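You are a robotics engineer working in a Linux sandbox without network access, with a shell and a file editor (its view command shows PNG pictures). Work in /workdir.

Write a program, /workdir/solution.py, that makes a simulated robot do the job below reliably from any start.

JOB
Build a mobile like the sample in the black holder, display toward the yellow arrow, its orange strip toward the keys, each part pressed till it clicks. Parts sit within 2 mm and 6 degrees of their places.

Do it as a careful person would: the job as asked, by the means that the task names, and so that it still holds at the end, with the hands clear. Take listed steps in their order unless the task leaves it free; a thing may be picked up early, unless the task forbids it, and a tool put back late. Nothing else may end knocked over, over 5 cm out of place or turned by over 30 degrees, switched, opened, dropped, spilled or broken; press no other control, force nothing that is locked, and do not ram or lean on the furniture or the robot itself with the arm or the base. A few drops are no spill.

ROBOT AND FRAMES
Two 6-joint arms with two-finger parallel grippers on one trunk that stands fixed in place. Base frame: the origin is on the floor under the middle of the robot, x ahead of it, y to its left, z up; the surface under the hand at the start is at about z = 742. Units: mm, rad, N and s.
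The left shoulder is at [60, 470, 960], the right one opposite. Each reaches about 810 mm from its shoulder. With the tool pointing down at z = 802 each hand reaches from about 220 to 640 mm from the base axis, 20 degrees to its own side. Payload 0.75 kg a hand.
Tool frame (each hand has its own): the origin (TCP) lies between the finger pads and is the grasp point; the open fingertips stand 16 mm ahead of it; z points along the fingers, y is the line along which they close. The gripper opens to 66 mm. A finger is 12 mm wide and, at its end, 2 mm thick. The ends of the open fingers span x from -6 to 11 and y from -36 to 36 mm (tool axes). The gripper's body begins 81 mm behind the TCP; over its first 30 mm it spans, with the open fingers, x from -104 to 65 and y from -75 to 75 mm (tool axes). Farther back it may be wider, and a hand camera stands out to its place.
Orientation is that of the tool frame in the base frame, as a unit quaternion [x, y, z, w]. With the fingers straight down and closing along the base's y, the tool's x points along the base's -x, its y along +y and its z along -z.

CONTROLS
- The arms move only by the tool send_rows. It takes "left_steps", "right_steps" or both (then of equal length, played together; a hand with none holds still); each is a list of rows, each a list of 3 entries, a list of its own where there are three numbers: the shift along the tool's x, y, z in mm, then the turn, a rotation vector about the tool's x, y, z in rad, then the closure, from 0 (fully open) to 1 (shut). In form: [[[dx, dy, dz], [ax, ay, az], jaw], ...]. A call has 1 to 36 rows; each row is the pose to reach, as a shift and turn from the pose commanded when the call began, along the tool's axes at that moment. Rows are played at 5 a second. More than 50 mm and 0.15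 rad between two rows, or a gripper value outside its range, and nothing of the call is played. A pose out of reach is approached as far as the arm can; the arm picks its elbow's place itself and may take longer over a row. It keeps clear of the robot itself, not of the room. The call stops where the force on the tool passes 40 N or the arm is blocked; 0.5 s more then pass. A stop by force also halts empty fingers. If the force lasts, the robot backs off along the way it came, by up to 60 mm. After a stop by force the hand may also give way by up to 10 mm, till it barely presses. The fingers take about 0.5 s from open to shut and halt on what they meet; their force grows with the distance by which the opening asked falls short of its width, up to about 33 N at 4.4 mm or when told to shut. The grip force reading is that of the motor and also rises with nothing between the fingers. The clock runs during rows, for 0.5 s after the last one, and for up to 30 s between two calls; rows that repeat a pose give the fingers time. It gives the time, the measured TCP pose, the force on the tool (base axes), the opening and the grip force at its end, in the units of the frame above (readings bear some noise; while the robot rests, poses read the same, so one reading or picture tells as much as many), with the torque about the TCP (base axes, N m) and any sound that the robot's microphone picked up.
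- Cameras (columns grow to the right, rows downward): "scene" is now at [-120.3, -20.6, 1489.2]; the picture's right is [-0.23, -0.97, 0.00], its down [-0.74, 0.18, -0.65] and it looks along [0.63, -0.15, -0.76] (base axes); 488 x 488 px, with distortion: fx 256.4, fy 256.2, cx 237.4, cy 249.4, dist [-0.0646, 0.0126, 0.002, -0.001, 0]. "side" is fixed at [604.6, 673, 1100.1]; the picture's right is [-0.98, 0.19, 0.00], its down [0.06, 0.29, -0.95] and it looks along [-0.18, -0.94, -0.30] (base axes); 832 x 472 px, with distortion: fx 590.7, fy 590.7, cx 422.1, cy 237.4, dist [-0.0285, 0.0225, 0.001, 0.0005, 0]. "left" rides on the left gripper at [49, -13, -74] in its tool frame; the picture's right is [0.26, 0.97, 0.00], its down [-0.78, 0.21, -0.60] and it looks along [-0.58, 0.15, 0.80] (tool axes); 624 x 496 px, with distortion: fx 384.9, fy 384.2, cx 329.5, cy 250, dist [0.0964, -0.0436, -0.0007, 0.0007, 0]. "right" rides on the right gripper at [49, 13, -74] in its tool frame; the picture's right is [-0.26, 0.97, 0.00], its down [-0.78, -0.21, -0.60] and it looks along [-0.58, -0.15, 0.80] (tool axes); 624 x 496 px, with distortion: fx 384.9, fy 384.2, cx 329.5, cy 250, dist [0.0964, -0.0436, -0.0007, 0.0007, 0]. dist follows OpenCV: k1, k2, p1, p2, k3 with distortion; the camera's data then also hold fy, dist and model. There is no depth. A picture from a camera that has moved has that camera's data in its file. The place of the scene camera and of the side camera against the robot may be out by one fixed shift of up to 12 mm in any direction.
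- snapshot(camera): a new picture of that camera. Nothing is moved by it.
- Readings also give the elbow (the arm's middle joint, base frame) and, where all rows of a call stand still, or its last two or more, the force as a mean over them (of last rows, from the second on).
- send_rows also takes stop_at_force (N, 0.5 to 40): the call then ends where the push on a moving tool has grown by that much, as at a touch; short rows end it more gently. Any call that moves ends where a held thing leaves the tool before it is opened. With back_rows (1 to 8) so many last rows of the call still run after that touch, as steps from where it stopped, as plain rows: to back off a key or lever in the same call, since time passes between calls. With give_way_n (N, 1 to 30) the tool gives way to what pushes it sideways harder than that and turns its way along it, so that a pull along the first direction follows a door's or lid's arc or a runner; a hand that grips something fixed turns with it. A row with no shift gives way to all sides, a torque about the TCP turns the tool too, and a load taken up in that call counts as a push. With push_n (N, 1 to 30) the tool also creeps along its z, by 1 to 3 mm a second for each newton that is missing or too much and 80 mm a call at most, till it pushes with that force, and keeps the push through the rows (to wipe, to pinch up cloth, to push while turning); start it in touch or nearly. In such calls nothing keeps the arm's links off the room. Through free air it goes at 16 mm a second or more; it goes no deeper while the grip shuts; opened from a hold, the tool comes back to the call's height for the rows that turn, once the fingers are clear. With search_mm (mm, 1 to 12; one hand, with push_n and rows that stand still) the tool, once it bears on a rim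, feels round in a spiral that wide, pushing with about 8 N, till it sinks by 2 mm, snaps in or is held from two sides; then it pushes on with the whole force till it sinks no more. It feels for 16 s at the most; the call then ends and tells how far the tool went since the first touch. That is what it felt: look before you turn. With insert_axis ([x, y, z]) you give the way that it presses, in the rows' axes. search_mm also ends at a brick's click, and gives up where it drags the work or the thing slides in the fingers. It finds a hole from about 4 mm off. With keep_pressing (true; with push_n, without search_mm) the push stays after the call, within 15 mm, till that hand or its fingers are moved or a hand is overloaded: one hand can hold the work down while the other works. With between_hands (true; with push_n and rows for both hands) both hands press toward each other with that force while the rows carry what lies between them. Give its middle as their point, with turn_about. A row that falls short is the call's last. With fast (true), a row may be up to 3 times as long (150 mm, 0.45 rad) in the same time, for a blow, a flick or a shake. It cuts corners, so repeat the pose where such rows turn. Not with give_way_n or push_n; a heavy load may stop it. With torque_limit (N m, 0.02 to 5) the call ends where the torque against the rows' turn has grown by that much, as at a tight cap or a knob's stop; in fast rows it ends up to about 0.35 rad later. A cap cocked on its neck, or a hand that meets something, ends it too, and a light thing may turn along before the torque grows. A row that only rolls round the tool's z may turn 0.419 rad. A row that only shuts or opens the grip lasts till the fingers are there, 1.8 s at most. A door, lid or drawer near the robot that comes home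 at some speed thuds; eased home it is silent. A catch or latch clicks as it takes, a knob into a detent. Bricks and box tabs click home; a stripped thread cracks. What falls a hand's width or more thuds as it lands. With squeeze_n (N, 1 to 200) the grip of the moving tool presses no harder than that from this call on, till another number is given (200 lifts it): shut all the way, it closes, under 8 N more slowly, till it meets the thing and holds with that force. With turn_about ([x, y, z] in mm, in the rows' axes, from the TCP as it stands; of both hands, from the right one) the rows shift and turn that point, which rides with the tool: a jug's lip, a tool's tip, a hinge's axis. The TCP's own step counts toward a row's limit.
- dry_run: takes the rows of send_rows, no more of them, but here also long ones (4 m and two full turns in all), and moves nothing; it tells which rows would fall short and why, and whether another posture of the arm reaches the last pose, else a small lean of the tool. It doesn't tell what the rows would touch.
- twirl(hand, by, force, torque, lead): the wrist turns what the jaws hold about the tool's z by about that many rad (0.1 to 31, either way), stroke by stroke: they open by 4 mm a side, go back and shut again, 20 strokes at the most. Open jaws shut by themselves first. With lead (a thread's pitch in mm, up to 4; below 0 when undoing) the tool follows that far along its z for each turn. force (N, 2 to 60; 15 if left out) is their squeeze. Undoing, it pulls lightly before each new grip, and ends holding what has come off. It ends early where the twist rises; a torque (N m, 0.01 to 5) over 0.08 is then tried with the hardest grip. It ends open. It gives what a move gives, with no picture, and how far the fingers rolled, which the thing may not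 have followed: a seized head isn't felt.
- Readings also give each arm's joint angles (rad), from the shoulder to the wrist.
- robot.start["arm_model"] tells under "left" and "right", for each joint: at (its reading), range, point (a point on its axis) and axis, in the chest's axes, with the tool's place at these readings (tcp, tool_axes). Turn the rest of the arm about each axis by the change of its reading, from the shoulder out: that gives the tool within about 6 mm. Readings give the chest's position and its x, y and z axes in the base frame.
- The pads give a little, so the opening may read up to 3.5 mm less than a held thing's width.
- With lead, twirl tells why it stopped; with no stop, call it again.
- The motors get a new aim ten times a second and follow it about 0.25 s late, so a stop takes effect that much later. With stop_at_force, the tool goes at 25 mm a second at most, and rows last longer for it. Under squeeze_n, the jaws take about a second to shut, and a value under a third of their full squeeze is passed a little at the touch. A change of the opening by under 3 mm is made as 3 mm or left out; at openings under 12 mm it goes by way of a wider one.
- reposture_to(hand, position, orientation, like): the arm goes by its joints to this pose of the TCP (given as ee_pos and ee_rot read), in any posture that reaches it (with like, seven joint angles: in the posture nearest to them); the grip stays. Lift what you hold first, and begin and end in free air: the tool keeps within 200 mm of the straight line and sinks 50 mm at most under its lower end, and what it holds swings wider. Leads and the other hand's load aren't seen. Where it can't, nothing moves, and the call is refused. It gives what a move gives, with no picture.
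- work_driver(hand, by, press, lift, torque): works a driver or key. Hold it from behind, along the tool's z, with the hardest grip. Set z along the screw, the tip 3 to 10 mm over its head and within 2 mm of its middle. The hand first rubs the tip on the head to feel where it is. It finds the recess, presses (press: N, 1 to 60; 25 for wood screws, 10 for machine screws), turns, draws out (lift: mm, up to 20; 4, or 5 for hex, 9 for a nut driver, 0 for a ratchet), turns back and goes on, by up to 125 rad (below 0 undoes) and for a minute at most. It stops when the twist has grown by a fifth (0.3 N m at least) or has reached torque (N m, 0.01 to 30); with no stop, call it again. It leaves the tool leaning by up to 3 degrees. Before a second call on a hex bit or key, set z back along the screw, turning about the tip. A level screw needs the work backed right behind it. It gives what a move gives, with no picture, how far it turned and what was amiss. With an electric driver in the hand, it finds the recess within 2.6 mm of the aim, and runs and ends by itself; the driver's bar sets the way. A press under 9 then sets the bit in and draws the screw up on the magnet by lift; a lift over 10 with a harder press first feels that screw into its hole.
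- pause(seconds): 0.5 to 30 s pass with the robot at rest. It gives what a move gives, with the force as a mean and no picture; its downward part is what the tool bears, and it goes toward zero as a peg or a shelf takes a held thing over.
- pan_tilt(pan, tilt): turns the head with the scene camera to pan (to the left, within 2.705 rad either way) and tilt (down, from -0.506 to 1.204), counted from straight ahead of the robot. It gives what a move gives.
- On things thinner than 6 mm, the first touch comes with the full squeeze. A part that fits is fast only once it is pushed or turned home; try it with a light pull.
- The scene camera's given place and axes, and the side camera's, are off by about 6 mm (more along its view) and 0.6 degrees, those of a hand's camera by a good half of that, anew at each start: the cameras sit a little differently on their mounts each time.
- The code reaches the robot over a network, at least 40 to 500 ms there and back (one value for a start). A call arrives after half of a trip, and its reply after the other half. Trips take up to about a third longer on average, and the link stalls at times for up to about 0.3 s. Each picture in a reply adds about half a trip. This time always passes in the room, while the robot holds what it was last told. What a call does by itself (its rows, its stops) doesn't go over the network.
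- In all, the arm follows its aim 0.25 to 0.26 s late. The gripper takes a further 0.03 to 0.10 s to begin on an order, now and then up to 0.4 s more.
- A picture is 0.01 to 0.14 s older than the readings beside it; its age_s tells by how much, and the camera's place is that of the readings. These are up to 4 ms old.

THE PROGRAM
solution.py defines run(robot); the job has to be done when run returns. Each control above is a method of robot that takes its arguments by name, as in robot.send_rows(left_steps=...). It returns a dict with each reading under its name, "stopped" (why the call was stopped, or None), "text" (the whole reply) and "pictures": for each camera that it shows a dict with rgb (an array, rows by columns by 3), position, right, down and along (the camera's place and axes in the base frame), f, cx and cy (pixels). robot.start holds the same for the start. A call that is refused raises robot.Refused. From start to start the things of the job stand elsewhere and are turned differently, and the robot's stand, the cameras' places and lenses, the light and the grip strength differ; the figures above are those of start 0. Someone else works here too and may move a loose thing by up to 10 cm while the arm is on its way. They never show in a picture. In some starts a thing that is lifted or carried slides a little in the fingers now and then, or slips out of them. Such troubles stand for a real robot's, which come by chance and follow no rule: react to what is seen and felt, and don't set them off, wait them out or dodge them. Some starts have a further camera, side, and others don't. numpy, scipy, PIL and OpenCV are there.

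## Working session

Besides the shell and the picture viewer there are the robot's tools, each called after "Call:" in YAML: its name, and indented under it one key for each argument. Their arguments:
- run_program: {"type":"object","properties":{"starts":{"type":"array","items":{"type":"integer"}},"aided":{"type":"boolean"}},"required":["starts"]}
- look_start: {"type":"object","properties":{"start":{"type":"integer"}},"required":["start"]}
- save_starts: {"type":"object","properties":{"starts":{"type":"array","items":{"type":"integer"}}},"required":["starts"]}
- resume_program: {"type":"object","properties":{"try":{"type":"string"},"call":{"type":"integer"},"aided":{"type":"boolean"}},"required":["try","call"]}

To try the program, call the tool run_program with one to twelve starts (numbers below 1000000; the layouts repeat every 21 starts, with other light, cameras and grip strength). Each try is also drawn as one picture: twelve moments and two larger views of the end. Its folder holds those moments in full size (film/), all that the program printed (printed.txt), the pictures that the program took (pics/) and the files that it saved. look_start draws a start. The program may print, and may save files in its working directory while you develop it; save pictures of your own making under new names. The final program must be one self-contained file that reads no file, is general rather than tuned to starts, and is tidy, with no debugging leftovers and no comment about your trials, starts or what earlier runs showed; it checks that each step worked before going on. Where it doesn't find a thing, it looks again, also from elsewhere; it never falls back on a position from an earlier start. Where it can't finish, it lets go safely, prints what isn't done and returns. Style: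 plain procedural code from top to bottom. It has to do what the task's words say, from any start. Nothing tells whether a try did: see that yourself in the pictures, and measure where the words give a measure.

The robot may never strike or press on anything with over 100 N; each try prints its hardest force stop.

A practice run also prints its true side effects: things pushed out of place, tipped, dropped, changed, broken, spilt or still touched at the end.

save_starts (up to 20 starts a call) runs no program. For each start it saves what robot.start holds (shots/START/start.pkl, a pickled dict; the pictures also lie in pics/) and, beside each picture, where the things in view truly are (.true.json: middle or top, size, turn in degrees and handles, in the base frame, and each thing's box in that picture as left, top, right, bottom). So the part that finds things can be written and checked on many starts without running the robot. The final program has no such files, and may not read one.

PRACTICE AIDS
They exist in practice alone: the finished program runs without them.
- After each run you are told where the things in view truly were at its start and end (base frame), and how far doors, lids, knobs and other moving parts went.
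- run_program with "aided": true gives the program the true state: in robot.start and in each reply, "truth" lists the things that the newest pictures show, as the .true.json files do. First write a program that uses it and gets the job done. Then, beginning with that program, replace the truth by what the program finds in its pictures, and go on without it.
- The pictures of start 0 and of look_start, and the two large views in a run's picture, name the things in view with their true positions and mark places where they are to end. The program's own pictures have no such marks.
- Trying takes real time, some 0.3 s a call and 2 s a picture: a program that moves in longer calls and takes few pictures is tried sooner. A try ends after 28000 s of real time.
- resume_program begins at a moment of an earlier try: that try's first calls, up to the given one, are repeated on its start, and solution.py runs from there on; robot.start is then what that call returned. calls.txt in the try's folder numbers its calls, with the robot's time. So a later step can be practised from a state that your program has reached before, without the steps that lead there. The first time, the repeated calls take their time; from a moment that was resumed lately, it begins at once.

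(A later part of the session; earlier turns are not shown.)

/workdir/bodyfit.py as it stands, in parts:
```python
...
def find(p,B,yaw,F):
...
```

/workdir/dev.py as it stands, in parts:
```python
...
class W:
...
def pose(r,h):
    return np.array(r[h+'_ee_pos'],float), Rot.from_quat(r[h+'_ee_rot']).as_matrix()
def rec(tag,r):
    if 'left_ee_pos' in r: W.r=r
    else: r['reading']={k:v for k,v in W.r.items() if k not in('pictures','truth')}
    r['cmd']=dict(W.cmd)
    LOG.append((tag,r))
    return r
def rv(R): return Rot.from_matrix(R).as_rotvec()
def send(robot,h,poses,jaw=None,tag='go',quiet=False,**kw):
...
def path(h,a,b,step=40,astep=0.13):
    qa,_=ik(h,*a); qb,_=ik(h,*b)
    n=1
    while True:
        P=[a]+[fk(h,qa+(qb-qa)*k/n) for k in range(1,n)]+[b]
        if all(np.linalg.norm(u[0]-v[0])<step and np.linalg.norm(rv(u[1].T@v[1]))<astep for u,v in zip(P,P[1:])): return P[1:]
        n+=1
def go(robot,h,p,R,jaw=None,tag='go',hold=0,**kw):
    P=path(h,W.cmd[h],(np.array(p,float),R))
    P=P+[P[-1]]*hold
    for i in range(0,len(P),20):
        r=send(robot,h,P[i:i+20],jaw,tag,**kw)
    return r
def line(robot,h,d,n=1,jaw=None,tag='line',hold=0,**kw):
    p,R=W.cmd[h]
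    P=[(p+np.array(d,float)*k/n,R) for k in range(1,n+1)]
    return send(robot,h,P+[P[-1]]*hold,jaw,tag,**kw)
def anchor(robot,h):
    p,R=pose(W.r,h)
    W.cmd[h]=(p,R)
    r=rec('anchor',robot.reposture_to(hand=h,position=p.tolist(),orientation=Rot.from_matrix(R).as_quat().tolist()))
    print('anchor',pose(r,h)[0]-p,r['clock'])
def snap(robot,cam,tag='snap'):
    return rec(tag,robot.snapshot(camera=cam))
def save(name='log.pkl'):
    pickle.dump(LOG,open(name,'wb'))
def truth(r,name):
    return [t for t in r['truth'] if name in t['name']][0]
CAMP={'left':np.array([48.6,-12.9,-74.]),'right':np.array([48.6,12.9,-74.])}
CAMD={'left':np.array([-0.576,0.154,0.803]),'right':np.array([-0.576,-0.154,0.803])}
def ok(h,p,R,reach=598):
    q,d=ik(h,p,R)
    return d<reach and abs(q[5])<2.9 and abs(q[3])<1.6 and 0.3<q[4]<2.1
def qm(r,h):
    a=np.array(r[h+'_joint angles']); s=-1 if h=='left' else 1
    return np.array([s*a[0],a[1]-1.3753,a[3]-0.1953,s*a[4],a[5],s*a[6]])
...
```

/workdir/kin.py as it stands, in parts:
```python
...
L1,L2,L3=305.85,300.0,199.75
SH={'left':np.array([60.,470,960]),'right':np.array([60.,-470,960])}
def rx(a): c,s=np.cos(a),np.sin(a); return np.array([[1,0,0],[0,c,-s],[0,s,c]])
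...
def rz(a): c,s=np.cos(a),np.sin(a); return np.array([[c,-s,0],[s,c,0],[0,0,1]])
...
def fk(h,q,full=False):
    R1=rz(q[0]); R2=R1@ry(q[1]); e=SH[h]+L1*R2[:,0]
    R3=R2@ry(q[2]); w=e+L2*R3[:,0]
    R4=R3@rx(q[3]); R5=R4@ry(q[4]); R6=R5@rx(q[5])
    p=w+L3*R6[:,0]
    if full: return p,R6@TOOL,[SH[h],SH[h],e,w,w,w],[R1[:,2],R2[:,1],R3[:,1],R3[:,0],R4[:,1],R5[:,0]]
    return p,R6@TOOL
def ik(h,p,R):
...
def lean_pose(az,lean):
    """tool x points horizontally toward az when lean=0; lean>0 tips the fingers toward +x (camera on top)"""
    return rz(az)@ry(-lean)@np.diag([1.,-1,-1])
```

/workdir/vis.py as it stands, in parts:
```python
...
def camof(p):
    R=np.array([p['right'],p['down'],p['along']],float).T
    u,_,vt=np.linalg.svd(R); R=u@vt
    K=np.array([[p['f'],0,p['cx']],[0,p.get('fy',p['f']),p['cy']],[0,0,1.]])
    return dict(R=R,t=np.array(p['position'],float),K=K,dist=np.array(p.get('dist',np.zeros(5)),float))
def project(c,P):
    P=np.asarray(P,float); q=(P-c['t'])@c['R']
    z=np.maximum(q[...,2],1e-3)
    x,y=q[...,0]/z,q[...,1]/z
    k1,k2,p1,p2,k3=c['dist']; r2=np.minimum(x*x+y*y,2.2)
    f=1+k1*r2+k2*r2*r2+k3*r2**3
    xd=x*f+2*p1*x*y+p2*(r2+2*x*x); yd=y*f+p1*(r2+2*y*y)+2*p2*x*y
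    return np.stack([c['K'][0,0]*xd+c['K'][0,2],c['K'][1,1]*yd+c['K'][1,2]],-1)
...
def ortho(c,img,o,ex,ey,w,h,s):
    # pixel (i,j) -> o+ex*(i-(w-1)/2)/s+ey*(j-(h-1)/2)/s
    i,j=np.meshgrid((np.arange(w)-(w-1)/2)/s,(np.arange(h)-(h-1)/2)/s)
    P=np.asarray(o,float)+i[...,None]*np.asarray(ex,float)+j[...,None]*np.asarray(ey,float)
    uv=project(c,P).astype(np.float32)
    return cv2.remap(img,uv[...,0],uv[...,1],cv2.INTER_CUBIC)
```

View /workdir/tmp/b.png

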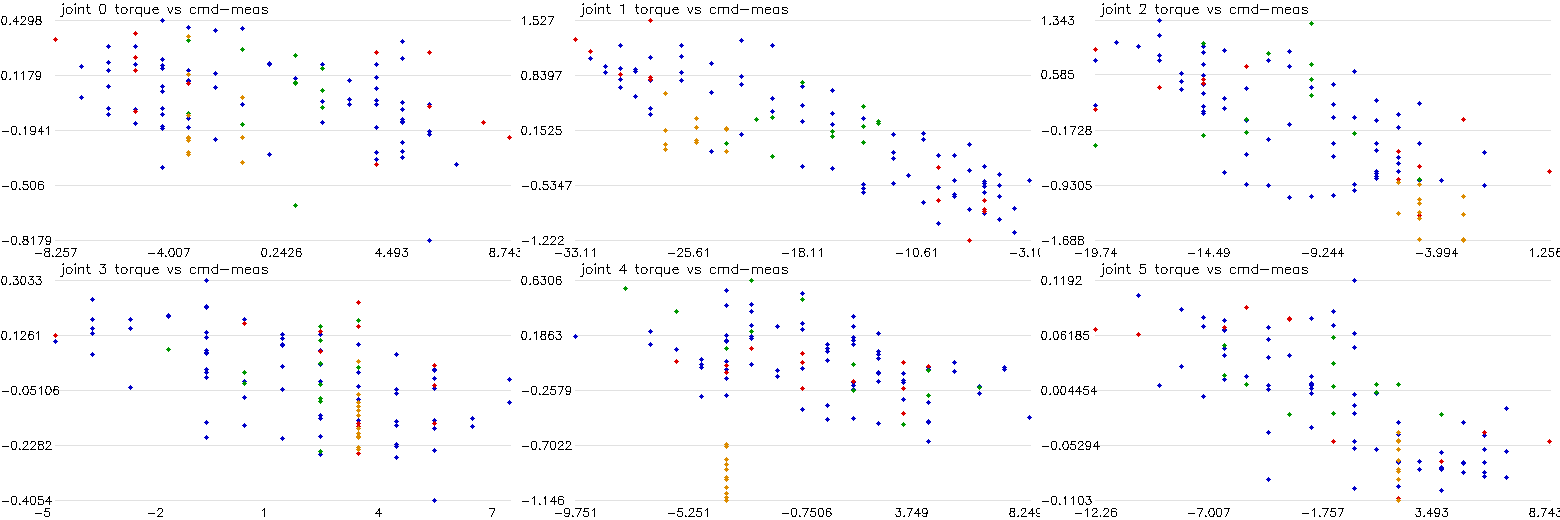

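```bash
cd /workdir; cat > solution.py <<'EOF'
import sys
sys.path.insert(0,'/workdir')
from dev import *
np.set_printoptions(precision=2,suppress=True,linewidth=170)
def run(robot):
  try:
    rec('start',robot.start)
    h='left'
    anchor(robot,h)
    if robot.start['left_ee_pos'][0]>360:
        p,R=np.array([440,15,900.]),lean_pose(np.pi,0)
        go(robot,h,p,R)
        q0=ik(h,p,R)[0]; print(q0)
        def at(a): q=q0.copy(); q[0]+=a/600; return fk(h,q)
        for st,n,hold in ((0.1,1,0),(0.3,1,0),(1,1,0),(3,1,0),(10,1,0),(3,10,0),(10,10,0),(3,1,4),(10,1,4)):
            rr=[]; a=0
            for k in range(16):
                b=st if k%2==0 else 0
                r=send(robot,h,[at(a+(b-a)*i/n) for i in range(1,n+1)]+[at(b)]*hold,tag='n',quiet=True); a=b
                pp,RR=pose(r,h)
                rr.append([np.linalg.norm(pp-L3*RR[:,2]-SH[h]),*qm(r,h)*1000,np.hypot(*r['left_ft_force'][:2])*np.sign(r['left_ft_force'][0])])
            rr=np.array(rr); print(st,n,hold,'std',rr.std(0),'diff',np.diff(rr,axis=0).std(0))
    else:
        p,R=np.array([480,260,830.]),lean_pose(np.pi,0)
        go(robot,h,p,R,jaw=1)
        def show(r): print(np.array(r['left_ee_pos']),'cmd',W.cmd[h][0],r['left_ft_force'],r['left_ft_torque'],r['stopped'],(qm(r,h)-ik(h,*W.cmd[h])[0])*1000)
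        for k in range(34):
            show(line(robot,h,[0,0,-4],quiet=True))
        snap(robot,h)
        for k in range(17):
            show(line(robot,h,[0,0,8],quiet=True))
        r=line(robot,h,[0,0,-100],n=25,stop_at_force=4); print(r['text'])
        for k in range(2): show(rec('p',robot.send_rows(left_steps=[[[0,0,0],[0,0,0],1]]*3)))
        r=robot.send_rows(left_steps=[[[0,0,0],[0,0,0],1]]*20,push_n=20); print(r['text']); show(r)
        for k in range(2): show(rec('p',robot.send_rows(left_steps=[[[0,0,0],[0,0,0],1]]*3)))
        show(robot.send_rows(left_steps=[[[0,0,-30],[0,0,0],1]]*3))
  finally: save()
EOF
```

```text
(no output)
```

Call:
run_program:
  starts: [0,1]
  aided: true

```text
start 0: the program ran to its end; ended at 74 s after 61 calls; force stops 2, the hardest at 44 N; side effects: none; picture: runs/008_start0/film.png
truly, at the start (base frame, mm): keypad phone body middle [438.0, 146.0, 749.0], turned -51.0 degrees; small display middle [618.0, 91.0, 755.0], turned -74.0 degrees; call keycap middle [353.0, 1.0, 745.0], turned 52.0 degrees; end keycap middle [517.0, -417.0, 745.0], turned 163.0 degrees; one keycap middle [426.0, -372.0, 745.0], turned -48.0 degrees; two keycap middle [627.0, -231.0, 745.0], turned -168.0 degrees; three keycap middle [344.0, -256.0, 745.0], turned 147.0 degrees; four keycap middle [569.0, -333.0, 745.0], turned 0.0 degrees; five keycap middle [332.0, -296.0, 745.0], turned -147.0 degrees; six keycap middle [602.0, -158.0, 745.0], turned 93.0 degrees; seven keycap middle [482.0, -167.0, 745.0], turned -166.0 degrees; eight keycap middle [314.0, 50.0, 745.0], turned -2.0 degrees; nine keycap middle [420.0, -198.0, 745.0], turned 152.0 degrees; star keycap middle [570.0, -156.0, 745.0],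 turned 108.0 degrees; zero keycap middle [539.0, 98.0, 745.0], turned 138.0 degrees; hash keycap middle [297.0, -202.0, 745.0], turned -150.0 degrees
truly, at the end (base frame, mm): keypad phone body middle [438.0, 146.0, 749.0], turned -51.0 degrees; small display middle [618.0, 91.0, 755.0], turned -74.0 degrees; call keycap middle [353.0, 1.0, 745.0], turned 52.0 degrees; end keycap middle [517.0, -417.0, 745.0], turned 163.0 degrees; one keycap middle [426.0, -372.0, 745.0], turned -48.0 degrees; two keycap middle [627.0, -231.0, 745.0], turned -168.0 degrees; three keycap middle [344.0, -256.0, 745.0], turned 147.0 degrees; four keycap middle [569.0, -333.0, 745.0], turned 0.0 degrees; five keycap middle [332.0, -296.0, 745.0], turned -147.0 degrees; six keycap middle [602.0, -158.0, 745.0], turned 93.0 degrees; seven keycap middle [482.0, -167.0, 745.0], turned -166.0 degrees; eight keycap middle [314.0, 50.0, 745.0], turned -2.0 degrees; nine keycap middle [420.0, -198.0, 745.0], turned 152.0 degrees; star keycap middle [570.0, -156.0, 745.0], turned 108.0 degrees; zero keycap middle [539.0, 98.0, 745.0], turned 138.0 degrees; hash keycap middle [297.0, -202.0, 745.0], turned -150.0 degrees
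0.5, 784.5]
left_ee_rot: [-0.002, 1.0, -0.004, 0.004]
left_ft_force: [-0.3, -0.4, 1.8]
left_ft_torque: [0.02, 0.06, 0.02]
left_width: 0.0
left_gripper_force: 0.0
left_joint angles: [0.459, 0.649, 0.0, 1.56, 0.005, 0.922, 0.459]
left_elbow: [265.1, 368.9, 1163.2]
right_ee_pos: [353.6, -326.3, 987.2]
right_ee_rot: [-0.003, 1.0, -0.005, -0.008]
right_ft_force: [-0.5, 0.2, -0.1]
right_ft_torque: [-0.01, -0.01, 0.0]
right_width: 65.9
right_gripper_force: 0.1
right_joint angles: [0.457, -0.063, 0.0, 1.892, -0.003, 1.332, 0.452]
right_elbow: [96.1, -451.9, 1263.1]
left joints allow a turn about the tool's z of: [3.491, -2.618]
chest position: [-0.0, -0.1, 960.1]
chest axes: [[1.0, 0.0, 0.0], [0.0, 1.0, 0.0], [0.0, 0.0, 1.0]]
head pan, tilt: [-0.234, 0.864]
stops so far: 2, the hardest at 44 N
[482.7 260.6 784.3] cmd [480. 260. 730.] [-0.6, -0.5, 2.1] [0.01, 0.06, 0.02] None [   4.65 -117.      1.77   -5.    104.83    4.65]
[482.5 260.7 784. ] cmd [480. 260. 730.] [0.9, 0.5, 1.9] [-0.01, 0.04, 0.04] None [   4.65 -117.      1.77   -5.    104.83    4.65]
clock: 69.8
left_ee_pos: [483.6, 259.8, 758.8]
left_ee_rot: [-0.002, 1.0, -0.004, 0.006]
left_ft_force: [-9.4, 4.7, 20.3]
left_mean force: [-6.72, 3.19, 16.26]
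left_ft_torque: [0.05, 0.35, -0.01]
left_width: 0.0
left_gripper_force: 0.2
left_joint angles: [0.459, 0.703, 0.0, 1.562, 0.005, 0.862, 0.459]
left_elbow: [275.0, 363.9, 1149.9]
right_ee_pos: [353.6, -326.3, 987.2]
right_ee_rot: [-0.002, 1.0, -0.005, -0.008]
right_ft_force: [0.1, 0.7, -0.8]
right_mean force: [0.0, -0.19, 0.01]
right_ft_torque: [-0.01, -0.04, -0.03]
right_width: 65.9
right_gripper_force: 0.0
right_joint angles: [0.457, -0.063, 0.0, 1.892, -0.003, 1.332, 0.452]
right_elbow: [96.1, -451.9, 1263.1]
left joints allow a turn about the tool's z of: [3.491, -2.618]
chest position: [-0.4, -0.2, 960.1]
chest axes: [[1.0, 0.0, 0.0005], [0.0, 1.0, 0.0001], [-0.0005, -0.0001, 1.0]]
head pan, tilt: [-0.234, 0.864]
stops so far: 2, the hardest at 44 N
[483.6 259.8 758.8] cmd [480. 260. 730.] [-9.4, 4.7, 20.3] [0.05, 0.35, -0.01] None [  4.65 -63.     3.77  -5.    44.83   4.65]
[483.6 259.8 758.8] cmd [480. 260. 730.] [-8.1, 4.5, 20.9] [0.07, 0.33, -0.05] None [  4.65 -63.     3.77  -5.    44.83   4.65]
[483.6 259.8 758.8] cmd [480. 260. 730.] [-8.6, 2.7, 21.2] [0.12, 0.28, -0.05] None [  4.65 -63.     3.77  -5.    44.83   4.65]
[479.4 262.2 764.9] cmd [480. 260. 730.] [4.9, -2.3, -3.0] [-0.05, -0.03, -0.02] None [  4.65 -77.     5.77  -3.    79.83   4.65]

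start 1: the program ran to its end; ended at 261 s after 146 calls; force stops 0; side effects: none; picture: runs/008_start1/film.png
truly, at the start (base frame, mm): keypad phone body middle [259.0, 42.0, 749.0], turned -46.0 degrees; small display middle [378.0, 123.0, 755.0], turned -49.0 degrees; call keycap middle [524.0, 82.0, 745.0], turned 21.0 degrees; end keycap middle [508.0, -164.0, 745.0], turned -119.0 degrees; one keycap middle [463.0, -103.0, 745.0], turned 51.0 degrees; two keycap middle [424.0, 176.0, 745.0], turned -74.0 degrees; three keycap middle [314.0, -71.0, 745.0], turned -105.0 degrees; four keycap middle [475.0, -198.0, 745.0], turned -163.0 degrees; five keycap middle [514.0, -239.0, 745.0], turned 59.0 degrees; six keycap middle [525.0, -15.0, 745.0], turned -125.0 degrees; seven keycap middle [510.0, -87.0, 745.0], turned -30.0 degrees; eight keycap middle [404.0, -102.0, 745.0], turned -97.0 degrees; nine keycap middle [357.0, 216.0, 745.0], turned -105.0 degrees; star keycap middle [364.0, -38.0, 745.0], turned 171.0 degrees; zero keycap middle [585.0, 46.0, 745.0], turned -102.0 degrees; hash keycap middle [469.0, 194.0, 745.0], turned 122.0 degrees
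truly, at the end (base frame, mm): keypad phone body middle [259.0, 42.0, 749.0], turned -46.0 degrees; small display middle [378.0, 123.0, 755.0], turned -49.0 degrees; call keycap middle [524.0, 82.0, 745.0], turned 21.0 degrees; end keycap middle [508.0, -164.0, 745.0], turned -119.0 degrees; one keycap middle [463.0, -103.0, 745.0], turned 51.0 degrees; two keycap middle [424.0, 176.0, 745.0], turned -74.0 degrees; three keycap middle [314.0, -71.0, 745.0], turned -105.0 degrees; four keycap middle [475.0, -198.0, 745.0], turned -163.0 degrees; five keycap middle [514.0, -239.0, 745.0], turned 59.0 degrees; six keycap middle [525.0, -15.0, 745.0], turned -125.0 degrees; seven keycap middle [510.0, -87.0, 745.0], turned -30.0 degrees; eight keycap middle [404.0, -102.0, 745.0], turned -97.0 degrees; nine keycap middle [357.0, 216.0, 745.0], turned -105.0 degrees; star keycap middle [364.0, -38.0, 745.0], turned 171.0 degrees; zero keycap middle [585.0, 46.0, 745.0], turned -102.0 degrees; hash keycap middle [469.0, 194.0, 745.0], turned 122.0 degrees
anchor [-0.5  0.  -3.1] 1.0
go n 7 err [ 0.9 11.1 -6.1] [ 1.03  1.15 -0.23] F [-2.2, 3.4, -0.1] w 66.1 None 1.6s 3.4
[-0.87 -0.23  0.    0.    1.8  -0.87]
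0.1 1 0 std [0.32 1.58 5.68 8.59 0.66 5.11 1.17 6.03] diff [0.21 0.68 2.8  5.78 0.54 3.26 0.54 3.17]
0.3 1 0 std [0.14 0.   0.99 4.02 0.   2.9  0.48 4.15] diff [0.16 0.   1.06 2.72 0.   2.98 0.5  4.38]
1 1 0 std [0.27 0.24 1.25 6.12 0.   4.85 0.   5.85] diff [0.31 0.25 1.54 6.91 0.   6.22 0.   8.3 ]
3 1 0 std [ 0.46  0.    4.94 13.44  0.    8.68  1.39  5.84] diff [ 0.39  0.    3.24 10.66  0.    7.1   0.75  7.44]
10 1 0 std [ 0.77  1.62  7.37 23.21  1.51 13.27  0.    6.15] diff [ 0.72  2.83  4.74 21.74  2.28 16.42  0.    9.42]
3 10 0 std [0.32 0.99 1.26 8.18 1.   5.77 0.39 5.09] diff [ 0.44  0.5   1.97 12.    0.5   8.5   0.37  8.69]
10 10 0 std [ 0.65  1.96  3.45 17.58  1.27 10.36  0.24  5.38] diff [ 0.75  3.3   2.34 17.61  1.71 12.93  0.25  9.03]
3 1 4 std [0.24 0.   1.76 5.28 1.   4.62 0.   3.93] diff [0.23 0.   0.77 4.17 0.5  4.42 0.   5.1 ]
10 1 4 std [ 0.57  2.52  4.52 12.6   1.75  8.48  0.    6.05] diff [ 0.59  4.73  2.75 14.88  2.22 12.46  0.   10.06]
```

```bash
cd /workdir; grep -v -e '^right_' -e '^chest' -e '^head' -e elbow runs/008_start0/printed.txt | head -75 | cut -c1-220
```

```text
anchor [-0.8  0.6 -7.2] 1.0
go n 9 err [ -6.2   3.5 -15.4] [1.03 1.95 0.57] F [5.6, -2.3, -3.0] w 0.0 None 1.6s 3.6
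[474.  263.4 813.8] cmd [480. 260. 826.] [1.2, -1.1, -0.5] [0.03, 0.07, 0.01] None [ 0.65 20.09 12.79  2.   -0.27 -2.35]
[475.7 262.5 814. ] cmd [480. 260. 822.] [0.3, -0.8, 0.3] [0.04, 0.03, 0.03] None [ 0.65 13.13  9.93  2.    0.54 -0.35]
[476.4 262.1 812.5] cmd [480. 260. 818.] [-0.5, 0.6, 1.2] [0.04, 0.04, -0.04] None [ 0.65  7.06  7.26 -0.    3.28 -0.35]
[477.1 261.7 808.1] cmd [480. 260. 814.] [-0.4, -0.9, 1.6] [0.04, 0.02, -0.03] None [-0.35  8.89  4.77 -0.    2.94 -0.35]
[477.7 261.4 805.1] cmd [480. 260. 810.] [-0.6, 0.2, 1.6] [0.06, 0.02, 0.02] None [-0.35  8.61  2.46 -0.    3.53 -0.35]
[478.  261.1 801.7] cmd [480. 260. 806.] [0.3, 0.0, 1.1] [0.02, 0.05, 0.01] None [-0.35  8.23  1.33 -0.    4.04 -0.35]
[477.6 261.1 796.9] cmd [480. 260. 802.] [-0.5, 0.2, 2.1] [0.05, 0.04, 0.02] None [-0.35 11.74 -0.62 -0.    6.48 -0.35]
[478.3 261.1 793.5] cmd [480. 260. 798.] [0.1, 0.2, 1.0] [0.03, 0.06, 0.03] None [-0.35 11.16 -2.39 -0.    5.84 -0.35]
[478.2 261.  790.3] cmd [480. 260. 794.] [1.9, 0.3, 2.2] [0.04, 0.04, -0.02] None [-0.35  8.47  0.01 -0.    6.12 -0.35]
[478.2 260.9 786.2] cmd [480. 260. 790.] [1.0, -0.9, 1.4] [0.01, 0.06, 0.01] None [-0.35  7.69  0.6  -0.    4.32 -0.35]
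[478.1 260.9 782.3] cmd [480. 260. 786.] [0.9, -1.1, 2.0] [0.06, 0.07, -0.01] None [-0.35  7.81  0.36 -0.    5.43 -0.35]
[477.8 260.7 777.9] cmd [480. 260. 782.] [0.8, 0.2, 2.0] [0.0, 0.03, 0.0] None [-0.35  8.83 -0.69 -0.    3.47 -0.35]
[477.7 260.9 774. ] cmd [480. 260. 778.] [0.3, 0.0, 1.0] [-0.01, 0.05, -0.06] None [-0.35  7.76  0.43 -0.    4.42 -0.35]
[477.2 261.  770.1] cmd [480. 260. 774.] [0.0, 1.1, 1.5] [0.04, 0.01, 0.0] None [-0.35  8.6  -0.27 -0.    7.28 -0.35]
[477.  261.2 764.6] cmd [480. 260. 770.] [-1.6, -0.3, 2.1] [0.0, 0.05, 0.02] None [-0.35 12.34 -0.8  -0.    8.06 -0.35]
[477.7 260.8 761.4] cmd [480. 260. 766.] [0.7, -0.2, 2.0] [0.01, 0.02, -0.01] None [-0.35  8.99 -1.14 -0.    3.75 -0.35]
[477.6 260.8 758.9] cmd [480. 260. 762.] [-0.9, 0.9, 5.2] [0.0, 0.14, 0.03] None [-0.35  6.56  0.69 -0.    7.35 -0.35]
[477.7 260.8 758.8] cmd [480. 260. 758.] [-2.7, 2.2, 11.9] [0.06, 0.25, 0.06] None [-0.35 -1.96  0.7  -0.   15.87 -0.35]
[477.8 260.8 758.7] cmd [480. 260. 754.] [-7.5, 2.7, 17.7] [0.13, 0.31, 0.03] None [ -0.35 -10.58   0.89  -0.    22.29  -0.35]
[477.9 260.8 758.6] cmd [480. 260. 750.] [-9.5, 5.4, 24.5] [0.13, 0.45, -0.01] None [ -0.35 -19.27   1.26  -0.    30.62  -0.35]
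[477.9 260.8 758.6] cmd [480. 260. 746.] [-12.9, 6.5, 29.4] [0.22, 0.54, 0.0] None [ -0.35 -27.05   1.8   -0.    38.85  -0.35]
[478.  260.8 758.5] cmd [480. 260. 742.] [-13.4, 7.0, 35.8] [0.26, 0.74, 0.02] None [ -0.35 -35.92   2.53  -0.    45.99  -0.35]
[479.  262.6 759.5] cmd [480. 260. 738.] [0.9, -0.4, 0.6] [0.05, 0.03, 0.02] stopped in row 1 (left hand): the force on the tool passed its limit at 44 N (the readings are from after the stop); the commanded pose is now 
[479.8 262.1 758.9] cmd [480. 260. 734.] [-1.5, 0.9, 3.3] [0.03, 0.1, -0.06] None [  4.65 -56.89   7.51  -2.    50.98   2.65]
[479.8 262.  758.8] cmd [480. 260. 730.] [-5.4, 2.5, 9.7] [0.08, 0.18, -0.03] None [  4.65 -66.     8.77  -2.    58.83   2.65]
[479.9 261.9 758.6] cmd [480. 260. 726.] [-8.0, 4.3, 16.6] [0.16, 0.31, -0.01] None [  4.65 -75.18  10.2   -2.    66.58   2.65]
[480.  261.8 758.5] cmd [480. 260. 722.] [-10.5, 6.7, 23.0] [0.13, 0.47, 0.0] None [  4.65 -82.44  10.82  -2.    72.23   2.65]
[480.1 261.8 758.4] cmd [480. 260. 718.] [-14.7, 7.7, 26.9] [0.14, 0.5, -0.01] None [  4.65 -91.78  12.61  -2.    79.77   2.65]
[480.2 261.8 758.4] cmd [480. 260. 714.] [-14.2, 7.5, 32.8] [0.22, 0.67, 0.01] None [   4.65 -101.2    14.59   -2.     87.21    2.65]
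[479.9 262.  758.7] cmd [480. 260. 710.] [0.9, 0.5, 5.0] [0.07, 0.05, -0.01] stopped in row 1 (left hand): the force on the tool passed its limit at 41 N (the readings are from after the stop); the commanded pose is now 
[479.9 262.  758.8] cmd [480. 260. 706.] [-3.0, 1.1, 6.7] [0.06, 0.22, 0.02] None [   4.65 -122.25   20.07   -3.    103.78    2.65]
[479.9 261.9 758.7] cmd [480. 260. 702.] [-6.0, 2.7, 11.2] [0.17, 0.3, 0.01] None [   4.65 -131.88   22.59   -3.    108.9     4.65]
[480.1 261.8 758.5] cmd [480. 260. 698.] [-7.0, 2.8, 19.6] [0.18, 0.46, 0.02] None [   4.65 -141.59   27.28   -3.    114.91    4.65]
[480.1 261.8 758.5] cmd [480. 260. 694.] [-11.8, 6.9, 23.7] [0.18, 0.54, 0.0] None [   4.65 -151.37   30.15   -3.    119.81    4.65]
[480.1 261.9 758.6] cmd [480. 260. 702.] [-6.9, 2.8, 15.9] [0.07, 0.18, -0.03] None [   4.65 -131.88   24.59   -5.    105.9     4.65]
[479.9 262.1 758.8] cmd [480. 260. 710.] [-1.7, 1.5, 6.0] [0.01, 0.05, 0.03] None [   4.65 -114.69   19.74   -5.     93.55    4.65]
[478.  263.  759.2] cmd [480. 260. 718.] [2.1, -0.9, -3.4] [0.04, -0.09, 0.06] None [  4.65 -95.78  15.61  -3.    90.77   4.65]
[477.9 263.3 766.8] cmd [480. 260. 726.] [1.8, -0.9, -3.8] [0.03, -0.05, 0.0] None [  4.65 -93.18  12.2   -3.    94.58   4.65]
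[477.5 263.5 774.2] cmd [480. 260. 734.] [1.3, -1.9, -2.8] [0.0, -0.06, 0.01] None [  6.65 -89.89   9.51  -3.    96.98   4.65]
[477.2 263.5 783.2] cmd [480. 260. 742.] [1.5, -1.9, -2.5] [0.01, -0.08, 0.03] None [  6.65 -90.92   7.53  -3.    95.99   4.65]
[476.2 263.9 789.7] cmd [480. 260. 750.] [1.8, -0.3, -2.2] [0.0, -0.08, 0.01] None [  6.65 -87.27   6.26  -3.    98.62   4.65]
[475.7 264.5 796.8] cmd [480. 260. 758.] [0.7, 0.0, -3.4] [0.0, -0.03, -0.05] None [  6.65 -83.96   3.7   -3.    99.87   4.65]
[475.7 264.6 804.5] cmd [480. 260. 766.] [-0.2, -0.1, -3.1] [-0.01, -0.04, 0.04] None [  6.65 -83.01   0.86  -3.   103.75   4.65]
[475.5 264.5 813. ] cmd [480. 260. 774.] [-0.4, 0.6, -2.8] [-0.03, -0.05, -0.06] None [  6.65 -82.4   -2.27  -3.   105.28   4.65]
[475.9 264.4 821.1] cmd [480. 260. 782.] [-0.4, 1.1, -2.3] [0.0, -0.06, -0.03] None [  6.65 -80.17  -7.69  -3.   108.47   4.65]
[475.8 264.3 828.9] cmd [480. 260. 790.] [0.3, 0.0, -2.1] [-0.04, -0.07, 0.0] None [  6.65 -76.31 -12.4   -3.   109.32   4.65]
[476.3 264.3 837.6] cmd [480. 260. 798.] [0.6, -0.3, -3.2] [0.03, -0.08, -0.03] None [  6.65 -74.84 -16.39  -3.   111.84   4.65]
[475.7 264.7 845.4] cmd [480. 260. 806.] [0.2, 0.1, -3.1] [0.02, -0.06, 0.03] None [  6.65 -75.77 -17.67  -3.   112.04   4.65]
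[475.5 264.6 852.5] cmd [480. 260. 814.] [-0.5, -0.6, -3.2] [0.02, -0.04, 0.0] None [  6.65 -71.11 -20.23  -3.   112.94   4.65]
[476.1 264.7 859.4] cmd [480. 260. 822.] [0.0, 0.7, -2.8] [0.0, -0.03, -0.01] None [  6.65 -65.87 -25.07  -3.   112.54   4.65]
[476.3 264.6 868.3] cmd [480. 260. 830.] [-0.7, -0.3, -1.7] [0.0, -0.08, 0.0] None [  6.65 -64.06 -30.18  -3.   114.84   4.65]
line n 25 err [ 2.8  0.5 54.5] [-0.46 -0.46  0.23] F [-0.3, -0.4, 1.8] w 0.0 None 3.8s 62.1
clock: 62.1
left_ee_pos: [482.8, 260.5, 784.5]
left_ee_rot: [-0.002, 1.0, -0.004, 0.004]
left_ft_force: [-0.3, -0.4, 1.8]
left_ft_torque: [0.02, 0.06, 0.02]
left_width: 0.0
left_gripper_force: 0.0
left_joint angles: [0.459, 0.649, 0.0, 1.56, 0.005, 0.922, 0.459]
left joints allow a turn about the tool's z of: [3.491, -2.618]
stops so far: 2, the hardest at 44 N
[482.7 260.6 784.3] cmd [480. 260. 730.] [-0.6, -0.5, 2.1] [0.01, 0.06, 0.02] None [   4.65 -117.      1.77   -5.    104.83    4.65]
[482.5 260.7 784. ] cmd [480. 260. 730.] [0.9, 0.5, 1.9] [-0.01, 0.04, 0.04] None [   4.65 -117.      1.77   -5.    104.83    4.65]
clock: 69.8
left_ee_pos: [483.6, 259.8, 758.8]
left_ee_rot: [-0.002, 1.0, -0.004, 0.006]
left_ft_force: [-9.4, 4.7, 20.3]
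left_mean force: [-6.72, 3.19, 16.26]
left_ft_torque: [0.05, 0.35, -0.01]
left_width: 0.0
left_gripper_force: 0.2
left_joint angles: [0.459, 0.703, 0.0, 1.562, 0.005, 0.862, 0.459]
```

```bash
cd /workdir
cat > solution.py <<'EOF'
import sys
sys.path.insert(0,'/workdir')
from dev import *
np.set_printoptions(precision=2,suppress=True,linewidth=170)
def views(h,B,n,rng,lo,hi,zmin=815,top=False):
    V=[]
    for k in range(20000):
        R=lean_pose(rng.uniform(-np.pi,np.pi),np.radians(rng.uniform(15 if top else -5,32)))@rx(np.radians(rng.uniform(-10,10)))
        d=CAMD[h]+np.array([0.2,0,0.15]); d/=np.linalg.norm(d)
        p=np.array(B)+rng.normal(0,3,3)-R@(CAMP[h]+d*rng.uniform(lo,hi))
        if ok(h,p,R) and p[2]>zmin and p[0]>270: V.append((p,R))
        if len(V)==n: break
    V.sort(key=lambda v:ik(h,*v)[0][5])
    return V
def visit(robot,h,V,tag):
    if abs(ik(h,*V[0])[0][5]-ik(h,*W.cmd[h])[0][5])>abs(ik(h,*V[-1])[0][5]-ik(h,*W.cmd[h])[0][5]): V=V[::-1]
    for p,R in V:
        if np.linalg.norm(p-W.cmd[h][0])>60 or np.linalg.norm(rv(R.T@W.cmd[h][1]))>0.7:
            line(robot,h,[0,0,30],quiet=True); go(robot,h,p+[0,0,30],R,quiet=True)
        go(robot,h,p,R,hold=2,quiet=True); snap(robot,h,tag)
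def run(robot):
  try:
    rec('start',robot.start)
    rng=np.random.default_rng(1)
    anchor(robot,'left'); anchor(robot,'right')
    B=np.array(truth(robot.start,'body')['centre'])
    if B[1]>90:
        h='left'
        go(robot,'right',[300,-450,1000],lean_pose(np.pi,0),quiet=True)
        visit(robot,h,views(h,B,14,rng,150,220),'body')
        visit(robot,h,views(h,[460,-35,750],16,rng,170,260,840),'holder')
        visit(robot,h,views(h,truth(robot.start,'display')['centre'],10,rng,125,160,805),'display')
        visit(robot,h,views(h,[480,205,745],10,rng,150,220),'cover')
        go(robot,h,[480,290,850],lean_pose(np.pi,0),quiet=True)
        for j in (0,0.25,0.5,0.7,0.8,1):
            send(robot,h,[W.cmd[h]]*4,jaw=j); snap(robot,h,'finger')
        for lean in (-30,-15,-7,0,7,15,30):
            R=lean_pose(np.pi*0.75,np.radians(lean))
            go(robot,h,np.array([430,320,765])-R[:,2]*16,R,jaw=0.8,quiet=True)
            for k in range(14):
                r=line(robot,h,[0,0,-2.5],quiet=True,tag='touch%d'%lean)
                if r['left_ft_force'][2]>7: break
            line(robot,h,[0,0,40],quiet=True)
    else:
        h='right'
        go(robot,'left',[300,450,1000],lean_pose(np.pi,0),quiet=True)
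        visit(robot,h,views(h,B,12,rng,170,260),'body')
        for t in robot.start['truth']:
            if 'keycap' in t['name']:
                V=views(h,t['centre'],3,rng,125,140,790,True)
                if V: visit(robot,h,V,t['name'])
  finally: save()
EOF
```

```text
(no output)
```

Call:
run_program:
  starts: [10,13]
  aided: true

```text
start 10: the program ran to its end; ended at 225 s after 240 calls; force stops 0; side effects: none; picture: runs/009_start10/film.png
truly, at the start (base frame, mm): keypad phone body middle [364.0, 93.0, 749.0], turned -83.0 degrees; small display middle [471.0, 94.0, 755.0], turned -93.0 degrees; call keycap middle [297.0, 9.0, 745.0], turned -46.0 degrees; end keycap middle [587.0, -251.0, 745.0], turned 167.0 degrees; one keycap middle [431.0, -150.0, 745.0], turned 158.0 degrees; two keycap middle [536.0, -137.0, 745.0], turned 81.0 degrees; three keycap middle [406.0, -111.0, 745.0], turned 51.0 degrees; four keycap middle [461.0, -326.0, 745.0], turned -179.0 degrees; five keycap middle [372.0, -291.0, 745.0], turned -10.0 degrees; six keycap middle [420.0, -356.0, 745.0], turned 50.0 degrees; seven keycap middle [342.0, -132.0, 745.0], turned 122.0 degrees; eight keycap middle [466.0, -104.0, 745.0], turned 23.0 degrees; nine keycap middle [467.0, -154.0, 745.0], turned -147.0 degrees; star keycap middle [477.0, -270.0, 745.0], turned 90.0 degrees; zero keycap middle [332.0, -89.0, 745.0], turned -58.0 degrees; hash keycap middle [591.0, -128.0, 745.0], turned 161.0 degrees
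truly, at the end (base frame, mm): keypad phone body middle [364.0, 93.0, 749.0], turned -83.0 degrees; small display middle [471.0, 94.0, 755.0], turned -93.0 degrees; call keycap middle [297.0, 9.0, 745.0], turned -46.0 degrees; end keycap middle [587.0, -251.0, 745.0], turned 167.0 degrees; one keycap middle [431.0, -150.0, 745.0], turned 158.0 degrees; two keycap middle [536.0, -137.0, 745.0], turned 81.0 degrees; three keycap middle [406.0, -111.0, 745.0], turned 51.0 degrees; four keycap middle [461.0, -326.0, 745.0], turned -179.0 degrees; five keycap middle [372.0, -291.0, 745.0], turned -10.0 degrees; six keycap middle [420.0, -356.0, 745.0], turned 50.0 degrees; seven keycap middle [342.0, -132.0, 745.0], turned 122.0 degrees; eight keycap middle [466.0, -104.0, 745.0], turned 23.0 degrees; nine keycap middle [467.0, -154.0, 745.0], turned -147.0 degrees; star keycap middle [477.0, -270.0, 745.0], turned 90.0 degrees; zero keycap middle [332.0, -89.0, 745.0], turned -58.0 degrees; hash keycap middle [591.0, -128.0, 745.0], turned 161.0 degrees
anchor [-0.6  0.9 -5.7] 0.9
anchor [-0.1 -0.4 -2.3] 1.7
go n 4 err [ -4.7  -0.9 -14.9] [0.57 1.83 0.34] F [5.0, -3.0, -1.6] w 65.9 None 0.8s 159.2
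go n 4 err [ -4.5   0.1 -14.7] [0.92 1.72 0.  ] F [5.1, -2.7, -1.7] w 50.0 None 1.0s 160.8
go n 4 err [ -5.   -0.2 -14.5] [0.69 1.95 0.  ] F [1.9, -1.3, -2.2] w 33.1 None 0.8s 162.5
go n 4 err [ -4.7   0.6 -14.4] [ 0.92  1.83 -0.11] F [3.7, -1.4, -1.8] w 19.9 None 0.9s 164.2
go n 4 err [ -4.1   0.  -14.8] [ 0.69  1.49 -0.11] F [4.8, -1.9, -1.3] w 12.9 None 1.0s 165.8
go n 4 err [ -4.8   0.8 -14.6] [ 0.92  1.72 -0.11] F [2.2, -1.3, -1.0] w 0.0 None 1.1s 167.5

start 13: the program ran to its end; ended at 300 s after 196 calls; force stops 0; side effects: none; picture: runs/009_start13/film.png
truly, at the start (base frame, mm): keypad phone body middle [311.0, -111.0, 749.0], turned -1.0 degrees; small display middle [554.0, 55.0, 755.0], turned -111.0 degrees; call keycap middle [344.0, -317.0, 745.0], turned -60.0 degrees; end keycap middle [595.0, -161.0, 745.0], turned -53.0 degrees; one keycap middle [385.0, -451.0, 745.0], turned -25.0 degrees; two keycap middle [553.0, -107.0, 745.0], turned -174.0 degrees; three keycap middle [548.0, -279.0, 745.0], turned -74.0 degrees; four keycap middle [547.0, -144.0, 745.0], turned -30.0 degrees; five keycap middle [300.0, -7.0, 745.0], turned -100.0 degrees; six keycap middle [349.0, -403.0, 745.0], turned -56.0 degrees; seven keycap middle [390.0, -227.0, 745.0], turned -151.0 degrees; eight keycap middle [496.0, 25.0, 745.0], turned -1.0 degrees; nine keycap middle [396.0, 66.0, 745.0], turned -116.0 degrees; star keycap middle [474.0, -234.0, 745.0], turned 127.0 degrees; zero keycap middle [415.0, -173.0, 745.0], turned -147.0 degrees; hash keycap middle [265.0, -17.0, 745.0], turned -179.0 degrees
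truly, at the end (base frame, mm): keypad phone body middle [311.0, -111.0, 749.0], turned -1.0 degrees; small display middle [554.0, 55.0, 755.0], turned -111.0 degrees; call keycap middle [344.0, -317.0, 745.0], turned -60.0 degrees; end keycap middle [595.0, -161.0, 745.0], turned -53.0 degrees; one keycap middle [385.0, -451.0, 745.0], turned -25.0 degrees; two keycap middle [553.0, -107.0, 745.0], turned -174.0 degrees; three keycap middle [548.0, -279.0, 745.0], turned -74.0 degrees; four keycap middle [547.0, -144.0, 745.0], turned -30.0 degrees; five keycap middle [300.0, -7.0, 745.0], turned -100.0 degrees; six keycap middle [349.0, -403.0, 745.0], turned -56.0 degrees; seven keycap middle [390.0, -227.0, 745.0], turned -151.0 degrees; eight keycap middle [496.0, 25.0, 745.0], turned -1.0 degrees; nine keycap middle [396.0, 66.0, 745.0], turned -116.0 degrees; star keycap middle [474.0, -234.0, 745.0], turned 127.0 degrees; zero keycap middle [415.0, -173.0, 745.0], turned -147.0 degrees; hash keycap middle [265.0, -17.0, 745.0], turned -179.0 degrees
anchor [ 0.6 -0.9 -5.5] 0.9
anchor [ 0.6  0.  -2.7] 1.9
```

```bash
cd /workdir; cat > calib0.py <<'EOF'
# offline: calibrate from the body views of a run, give true cameras for all its pictures
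from bodyfit import *
import bodyfit, sys
from dev import qm, pose
np.set_printoptions(precision=2,suppress=True,linewidth=170)
E=lambda v:Rot.from_rotvec(v).as_matrix()
F=[('dome',[c*16.6,-13.0*r,0]) for r in range(5) for c in (-1,0,1) if (r,c)!=(0,0)]+[('nav',[0,0,6.6]),('orange',[0,16.45,.3]),('yellow',[0,60.95,0.05])]
P=np.array([f[1] for f in F],float)
def warp(h,q,x,R,t):
    p,Rt,O,A=fk(h,q,True)
    for j in range(5,-1,-1):
        M=E(A[j]*x[j]); R=M@R; t=O[j]+M@(t-O[j])
    return R,t
def truecam(h,q,c,x):
    Rt=fk(h,q)[1]; c=dict(c)
    c['R'],c['t']=warp(h,q,x,Rt@E(x[9:12])@Rt.T@c['R'],c['t']+Rt@x[6:9]*100)
    return c
def truetool(h,r,x):
    p,R=pose(r,h); R,p=warp(h,qm(r,h),x,R,p); return p,R
def calibrate(run,tag='body'):
    L=pickle.load(open(f'runs/{run}/log.pkl','rb'))
    T=[t for t in L[0][1]['truth'] if 'body' in t['name']][0]; B=np.array(T['centre'],float); yaw=T['yaw']
    V=[]
    for t,r in L:
        if t==tag and 'taken' in r:
            h,p=list(r['pictures'].items())[0]
            f=find(p,B,yaw,F)
            if f: f['q']=qm(r['reading'],h); V.append(f)
    def res(x):
        o=[]
        for f in V:
            K=list(f['obs'])
            o.append((project(truecam(h,f['q'],f['c'],x),B+x[12:15]*100+P[K]@rz(np.radians(yaw)+x[15]).T)-np.array([f['obs'][k] for k in K])).ravel())
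        return np.concatenate(o)
    w=np.r_[[5]*6,[5]*3,[100]*3,200,200,20,200]
    o=least_squares(lambda x:np.r_[res(x),x*w],np.zeros(16),loss='soft_l1'); x=o.x
    print(run,h,np.degrees(x[:6]),x[6:9]*100,np.degrees(x[9:12]),x[12:15]*100,np.degrees(x[15]),'rms',res(x).std())
    pickle.dump((h,x),open(f'runs/{run}/cal.pkl','wb'))
def load(run):
    L=pickle.load(open(f'runs/{run}/log.pkl','rb')); h,x=pickle.load(open(f'runs/{run}/cal.pkl','rb'))
    S={}
    for t,r in L:
        if 'taken' in r and h in r['pictures']:
            p=r['pictures'][h]; S.setdefault(t,[]).append((truecam(h,qm(r['reading'],h),camof(p),x),p['rgb'],r['reading']))
    return L,h,x,S
if __name__=='__main__': calibrate(sys.argv[1])
EOF
export OMP_NUM_THREADS=1; python3 calib0.py 009_start10 & python3 calib0.py 009_start13; wait
python3 -c "
from calib0 import *
L,h,x,S=load('009_start10')
for lean in (-30,-15,-7,0,7,15,30):
    r=[r for t,r in L if t=='touch%d'%lean][-1]; p,R=truetool(h,r,x)
    print(lean,p,'down in tool axes',-R[2],r['left_ft_force'],'h',round(p[2]-742,2))
def avg(V,o,yaw,w,hh,s):
    R=rz(np.radians(yaw)); A=[]
    for c,im,_ in V:
        a=ortho(c,im.astype(np.float32),o,R[:,0],-R[:,1],w,hh,s); a[a.sum(2)==0]=np.nan; A.append(a)
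    return np.nan_to_num(np.nanmedian(A,0))
ims=[avg(S['holder'],[460,-35,z],-90,450,800,4) for z in (748,753,758)]
cv2.imwrite('tmp/a.png',(np.clip(np.hstack(ims)/255,0,1)**0.6*255).astype(np.uint8)[...,::-1])
" 2>&1 | grep -v -i -e warn -e nanmed
```

```text
009_start13 right [-0.2   0.51 -0.61  2.57 -0.79  4.33] [-1.6  -1.7   2.87] [-0.26  0.19  0.03] [ 0.92  3.29 -1.31] 0.27344182547420703 rms 0.2176840004038414
009_start10 left [-0.62 -0.03  0.05  0.81 -0.91 -0.57] [ 4.38 -3.28 -8.72] [ 0.36 -0.27  0.  ] [ 0.75 -0.95 -0.66] -0.1427671019650299 rms 0.2635001512001842
-30 [420.9  324.69 760.46] down in tool axes [ 0.49 -0.01  0.87] [-8.8, 2.7, 14.1] h 18.46
-15 [423.3  322.15 759.82] down in tool axes [ 0.25 -0.01  0.97] [-4.9, 3.9, 7.5] h 17.82
-7 [425.87 321.01 758.66] down in tool axes [ 0.11 -0.01  0.99] [-5.8, 4.1, 9.6] h 16.66
0 [429.35 318.35 758.02] down in tool axes [-0.   -0.01  1.  ] [-1.1, 3.1, 9.0] h 16.02
7 [429.62 318.44 758.15] down in tool axes [-0.13 -0.01  0.99] [-4.3, 2.3, 7.6] h 16.15
15 [431.73 316.36 757.94] down in tool axes [-0.26 -0.01  0.97] [-4.5, 2.0, 7.2] h 15.94
30 [434.86 314.41 757.08] down in tool axes [-0.5  -0.01  0.87] [-5.0, 2.4, 11.4] h 15.08
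```

View /workdir/tmp/a.png

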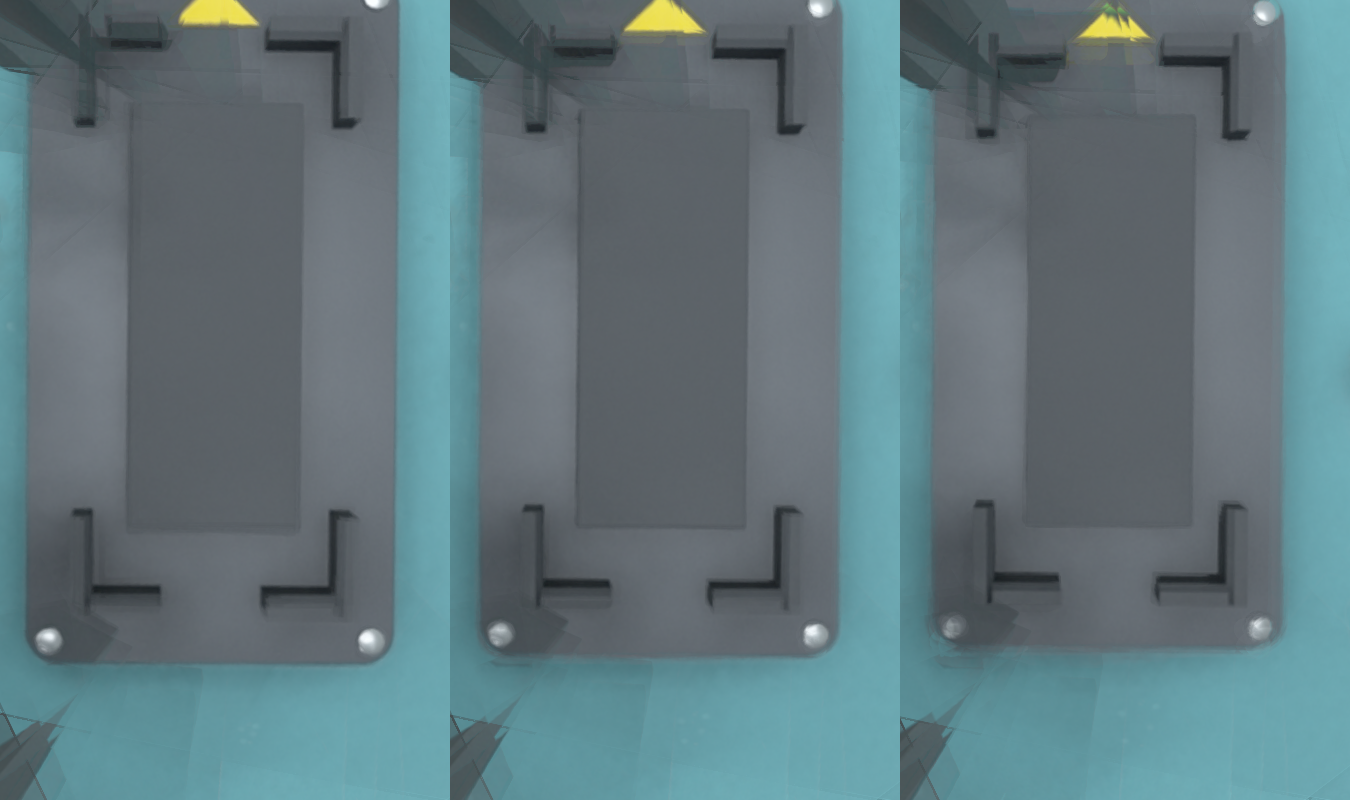

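```bash
cd /workdir
cat >> calib0.py <<'EOF'
def avg(V,o,yaw,w,hh,s):
    R=rz(np.radians(yaw)); A=[]
    for c,im,*_ in V:
        a=ortho(c,im.astype(np.float32),o,R[:,0],-R[:,1],w,hh,s); a[a.sum(2)==0]=np.nan; A.append(a)
    import warnings; warnings.simplefilter('ignore')
    return np.nan_to_num(np.nanmedian(A,0))
def show(im,g=0.7,name='tmp/a.png'): cv2.imwrite(name,(np.clip(im/255,0,1)**g*255).astype(np.uint8)[...,::-1])
EOF
python3 -c "
from calib0 import *
L,h,x,S=load('009_start10')
D=S['display']
crop=[]
for c,im,_ in D[::3]:
    u=project(c,[471,94,752]).astype(int); 
    a=cv2.getRectSubPix(im,(250,200),(float(u[0]),float(u[1]))); crop.append(cv2.resize(a,(375,300),interpolation=cv2.INTER_CUBIC))
top=np.hstack(crop)
b=[avg(D,[471,94,757],-93,600,480,7)]+[avg(S['cover'],[495,195,747],-25,900,480,5)]
show(np.vstack([top,np.hstack(b)]))
"
```

```text
(no output)
```

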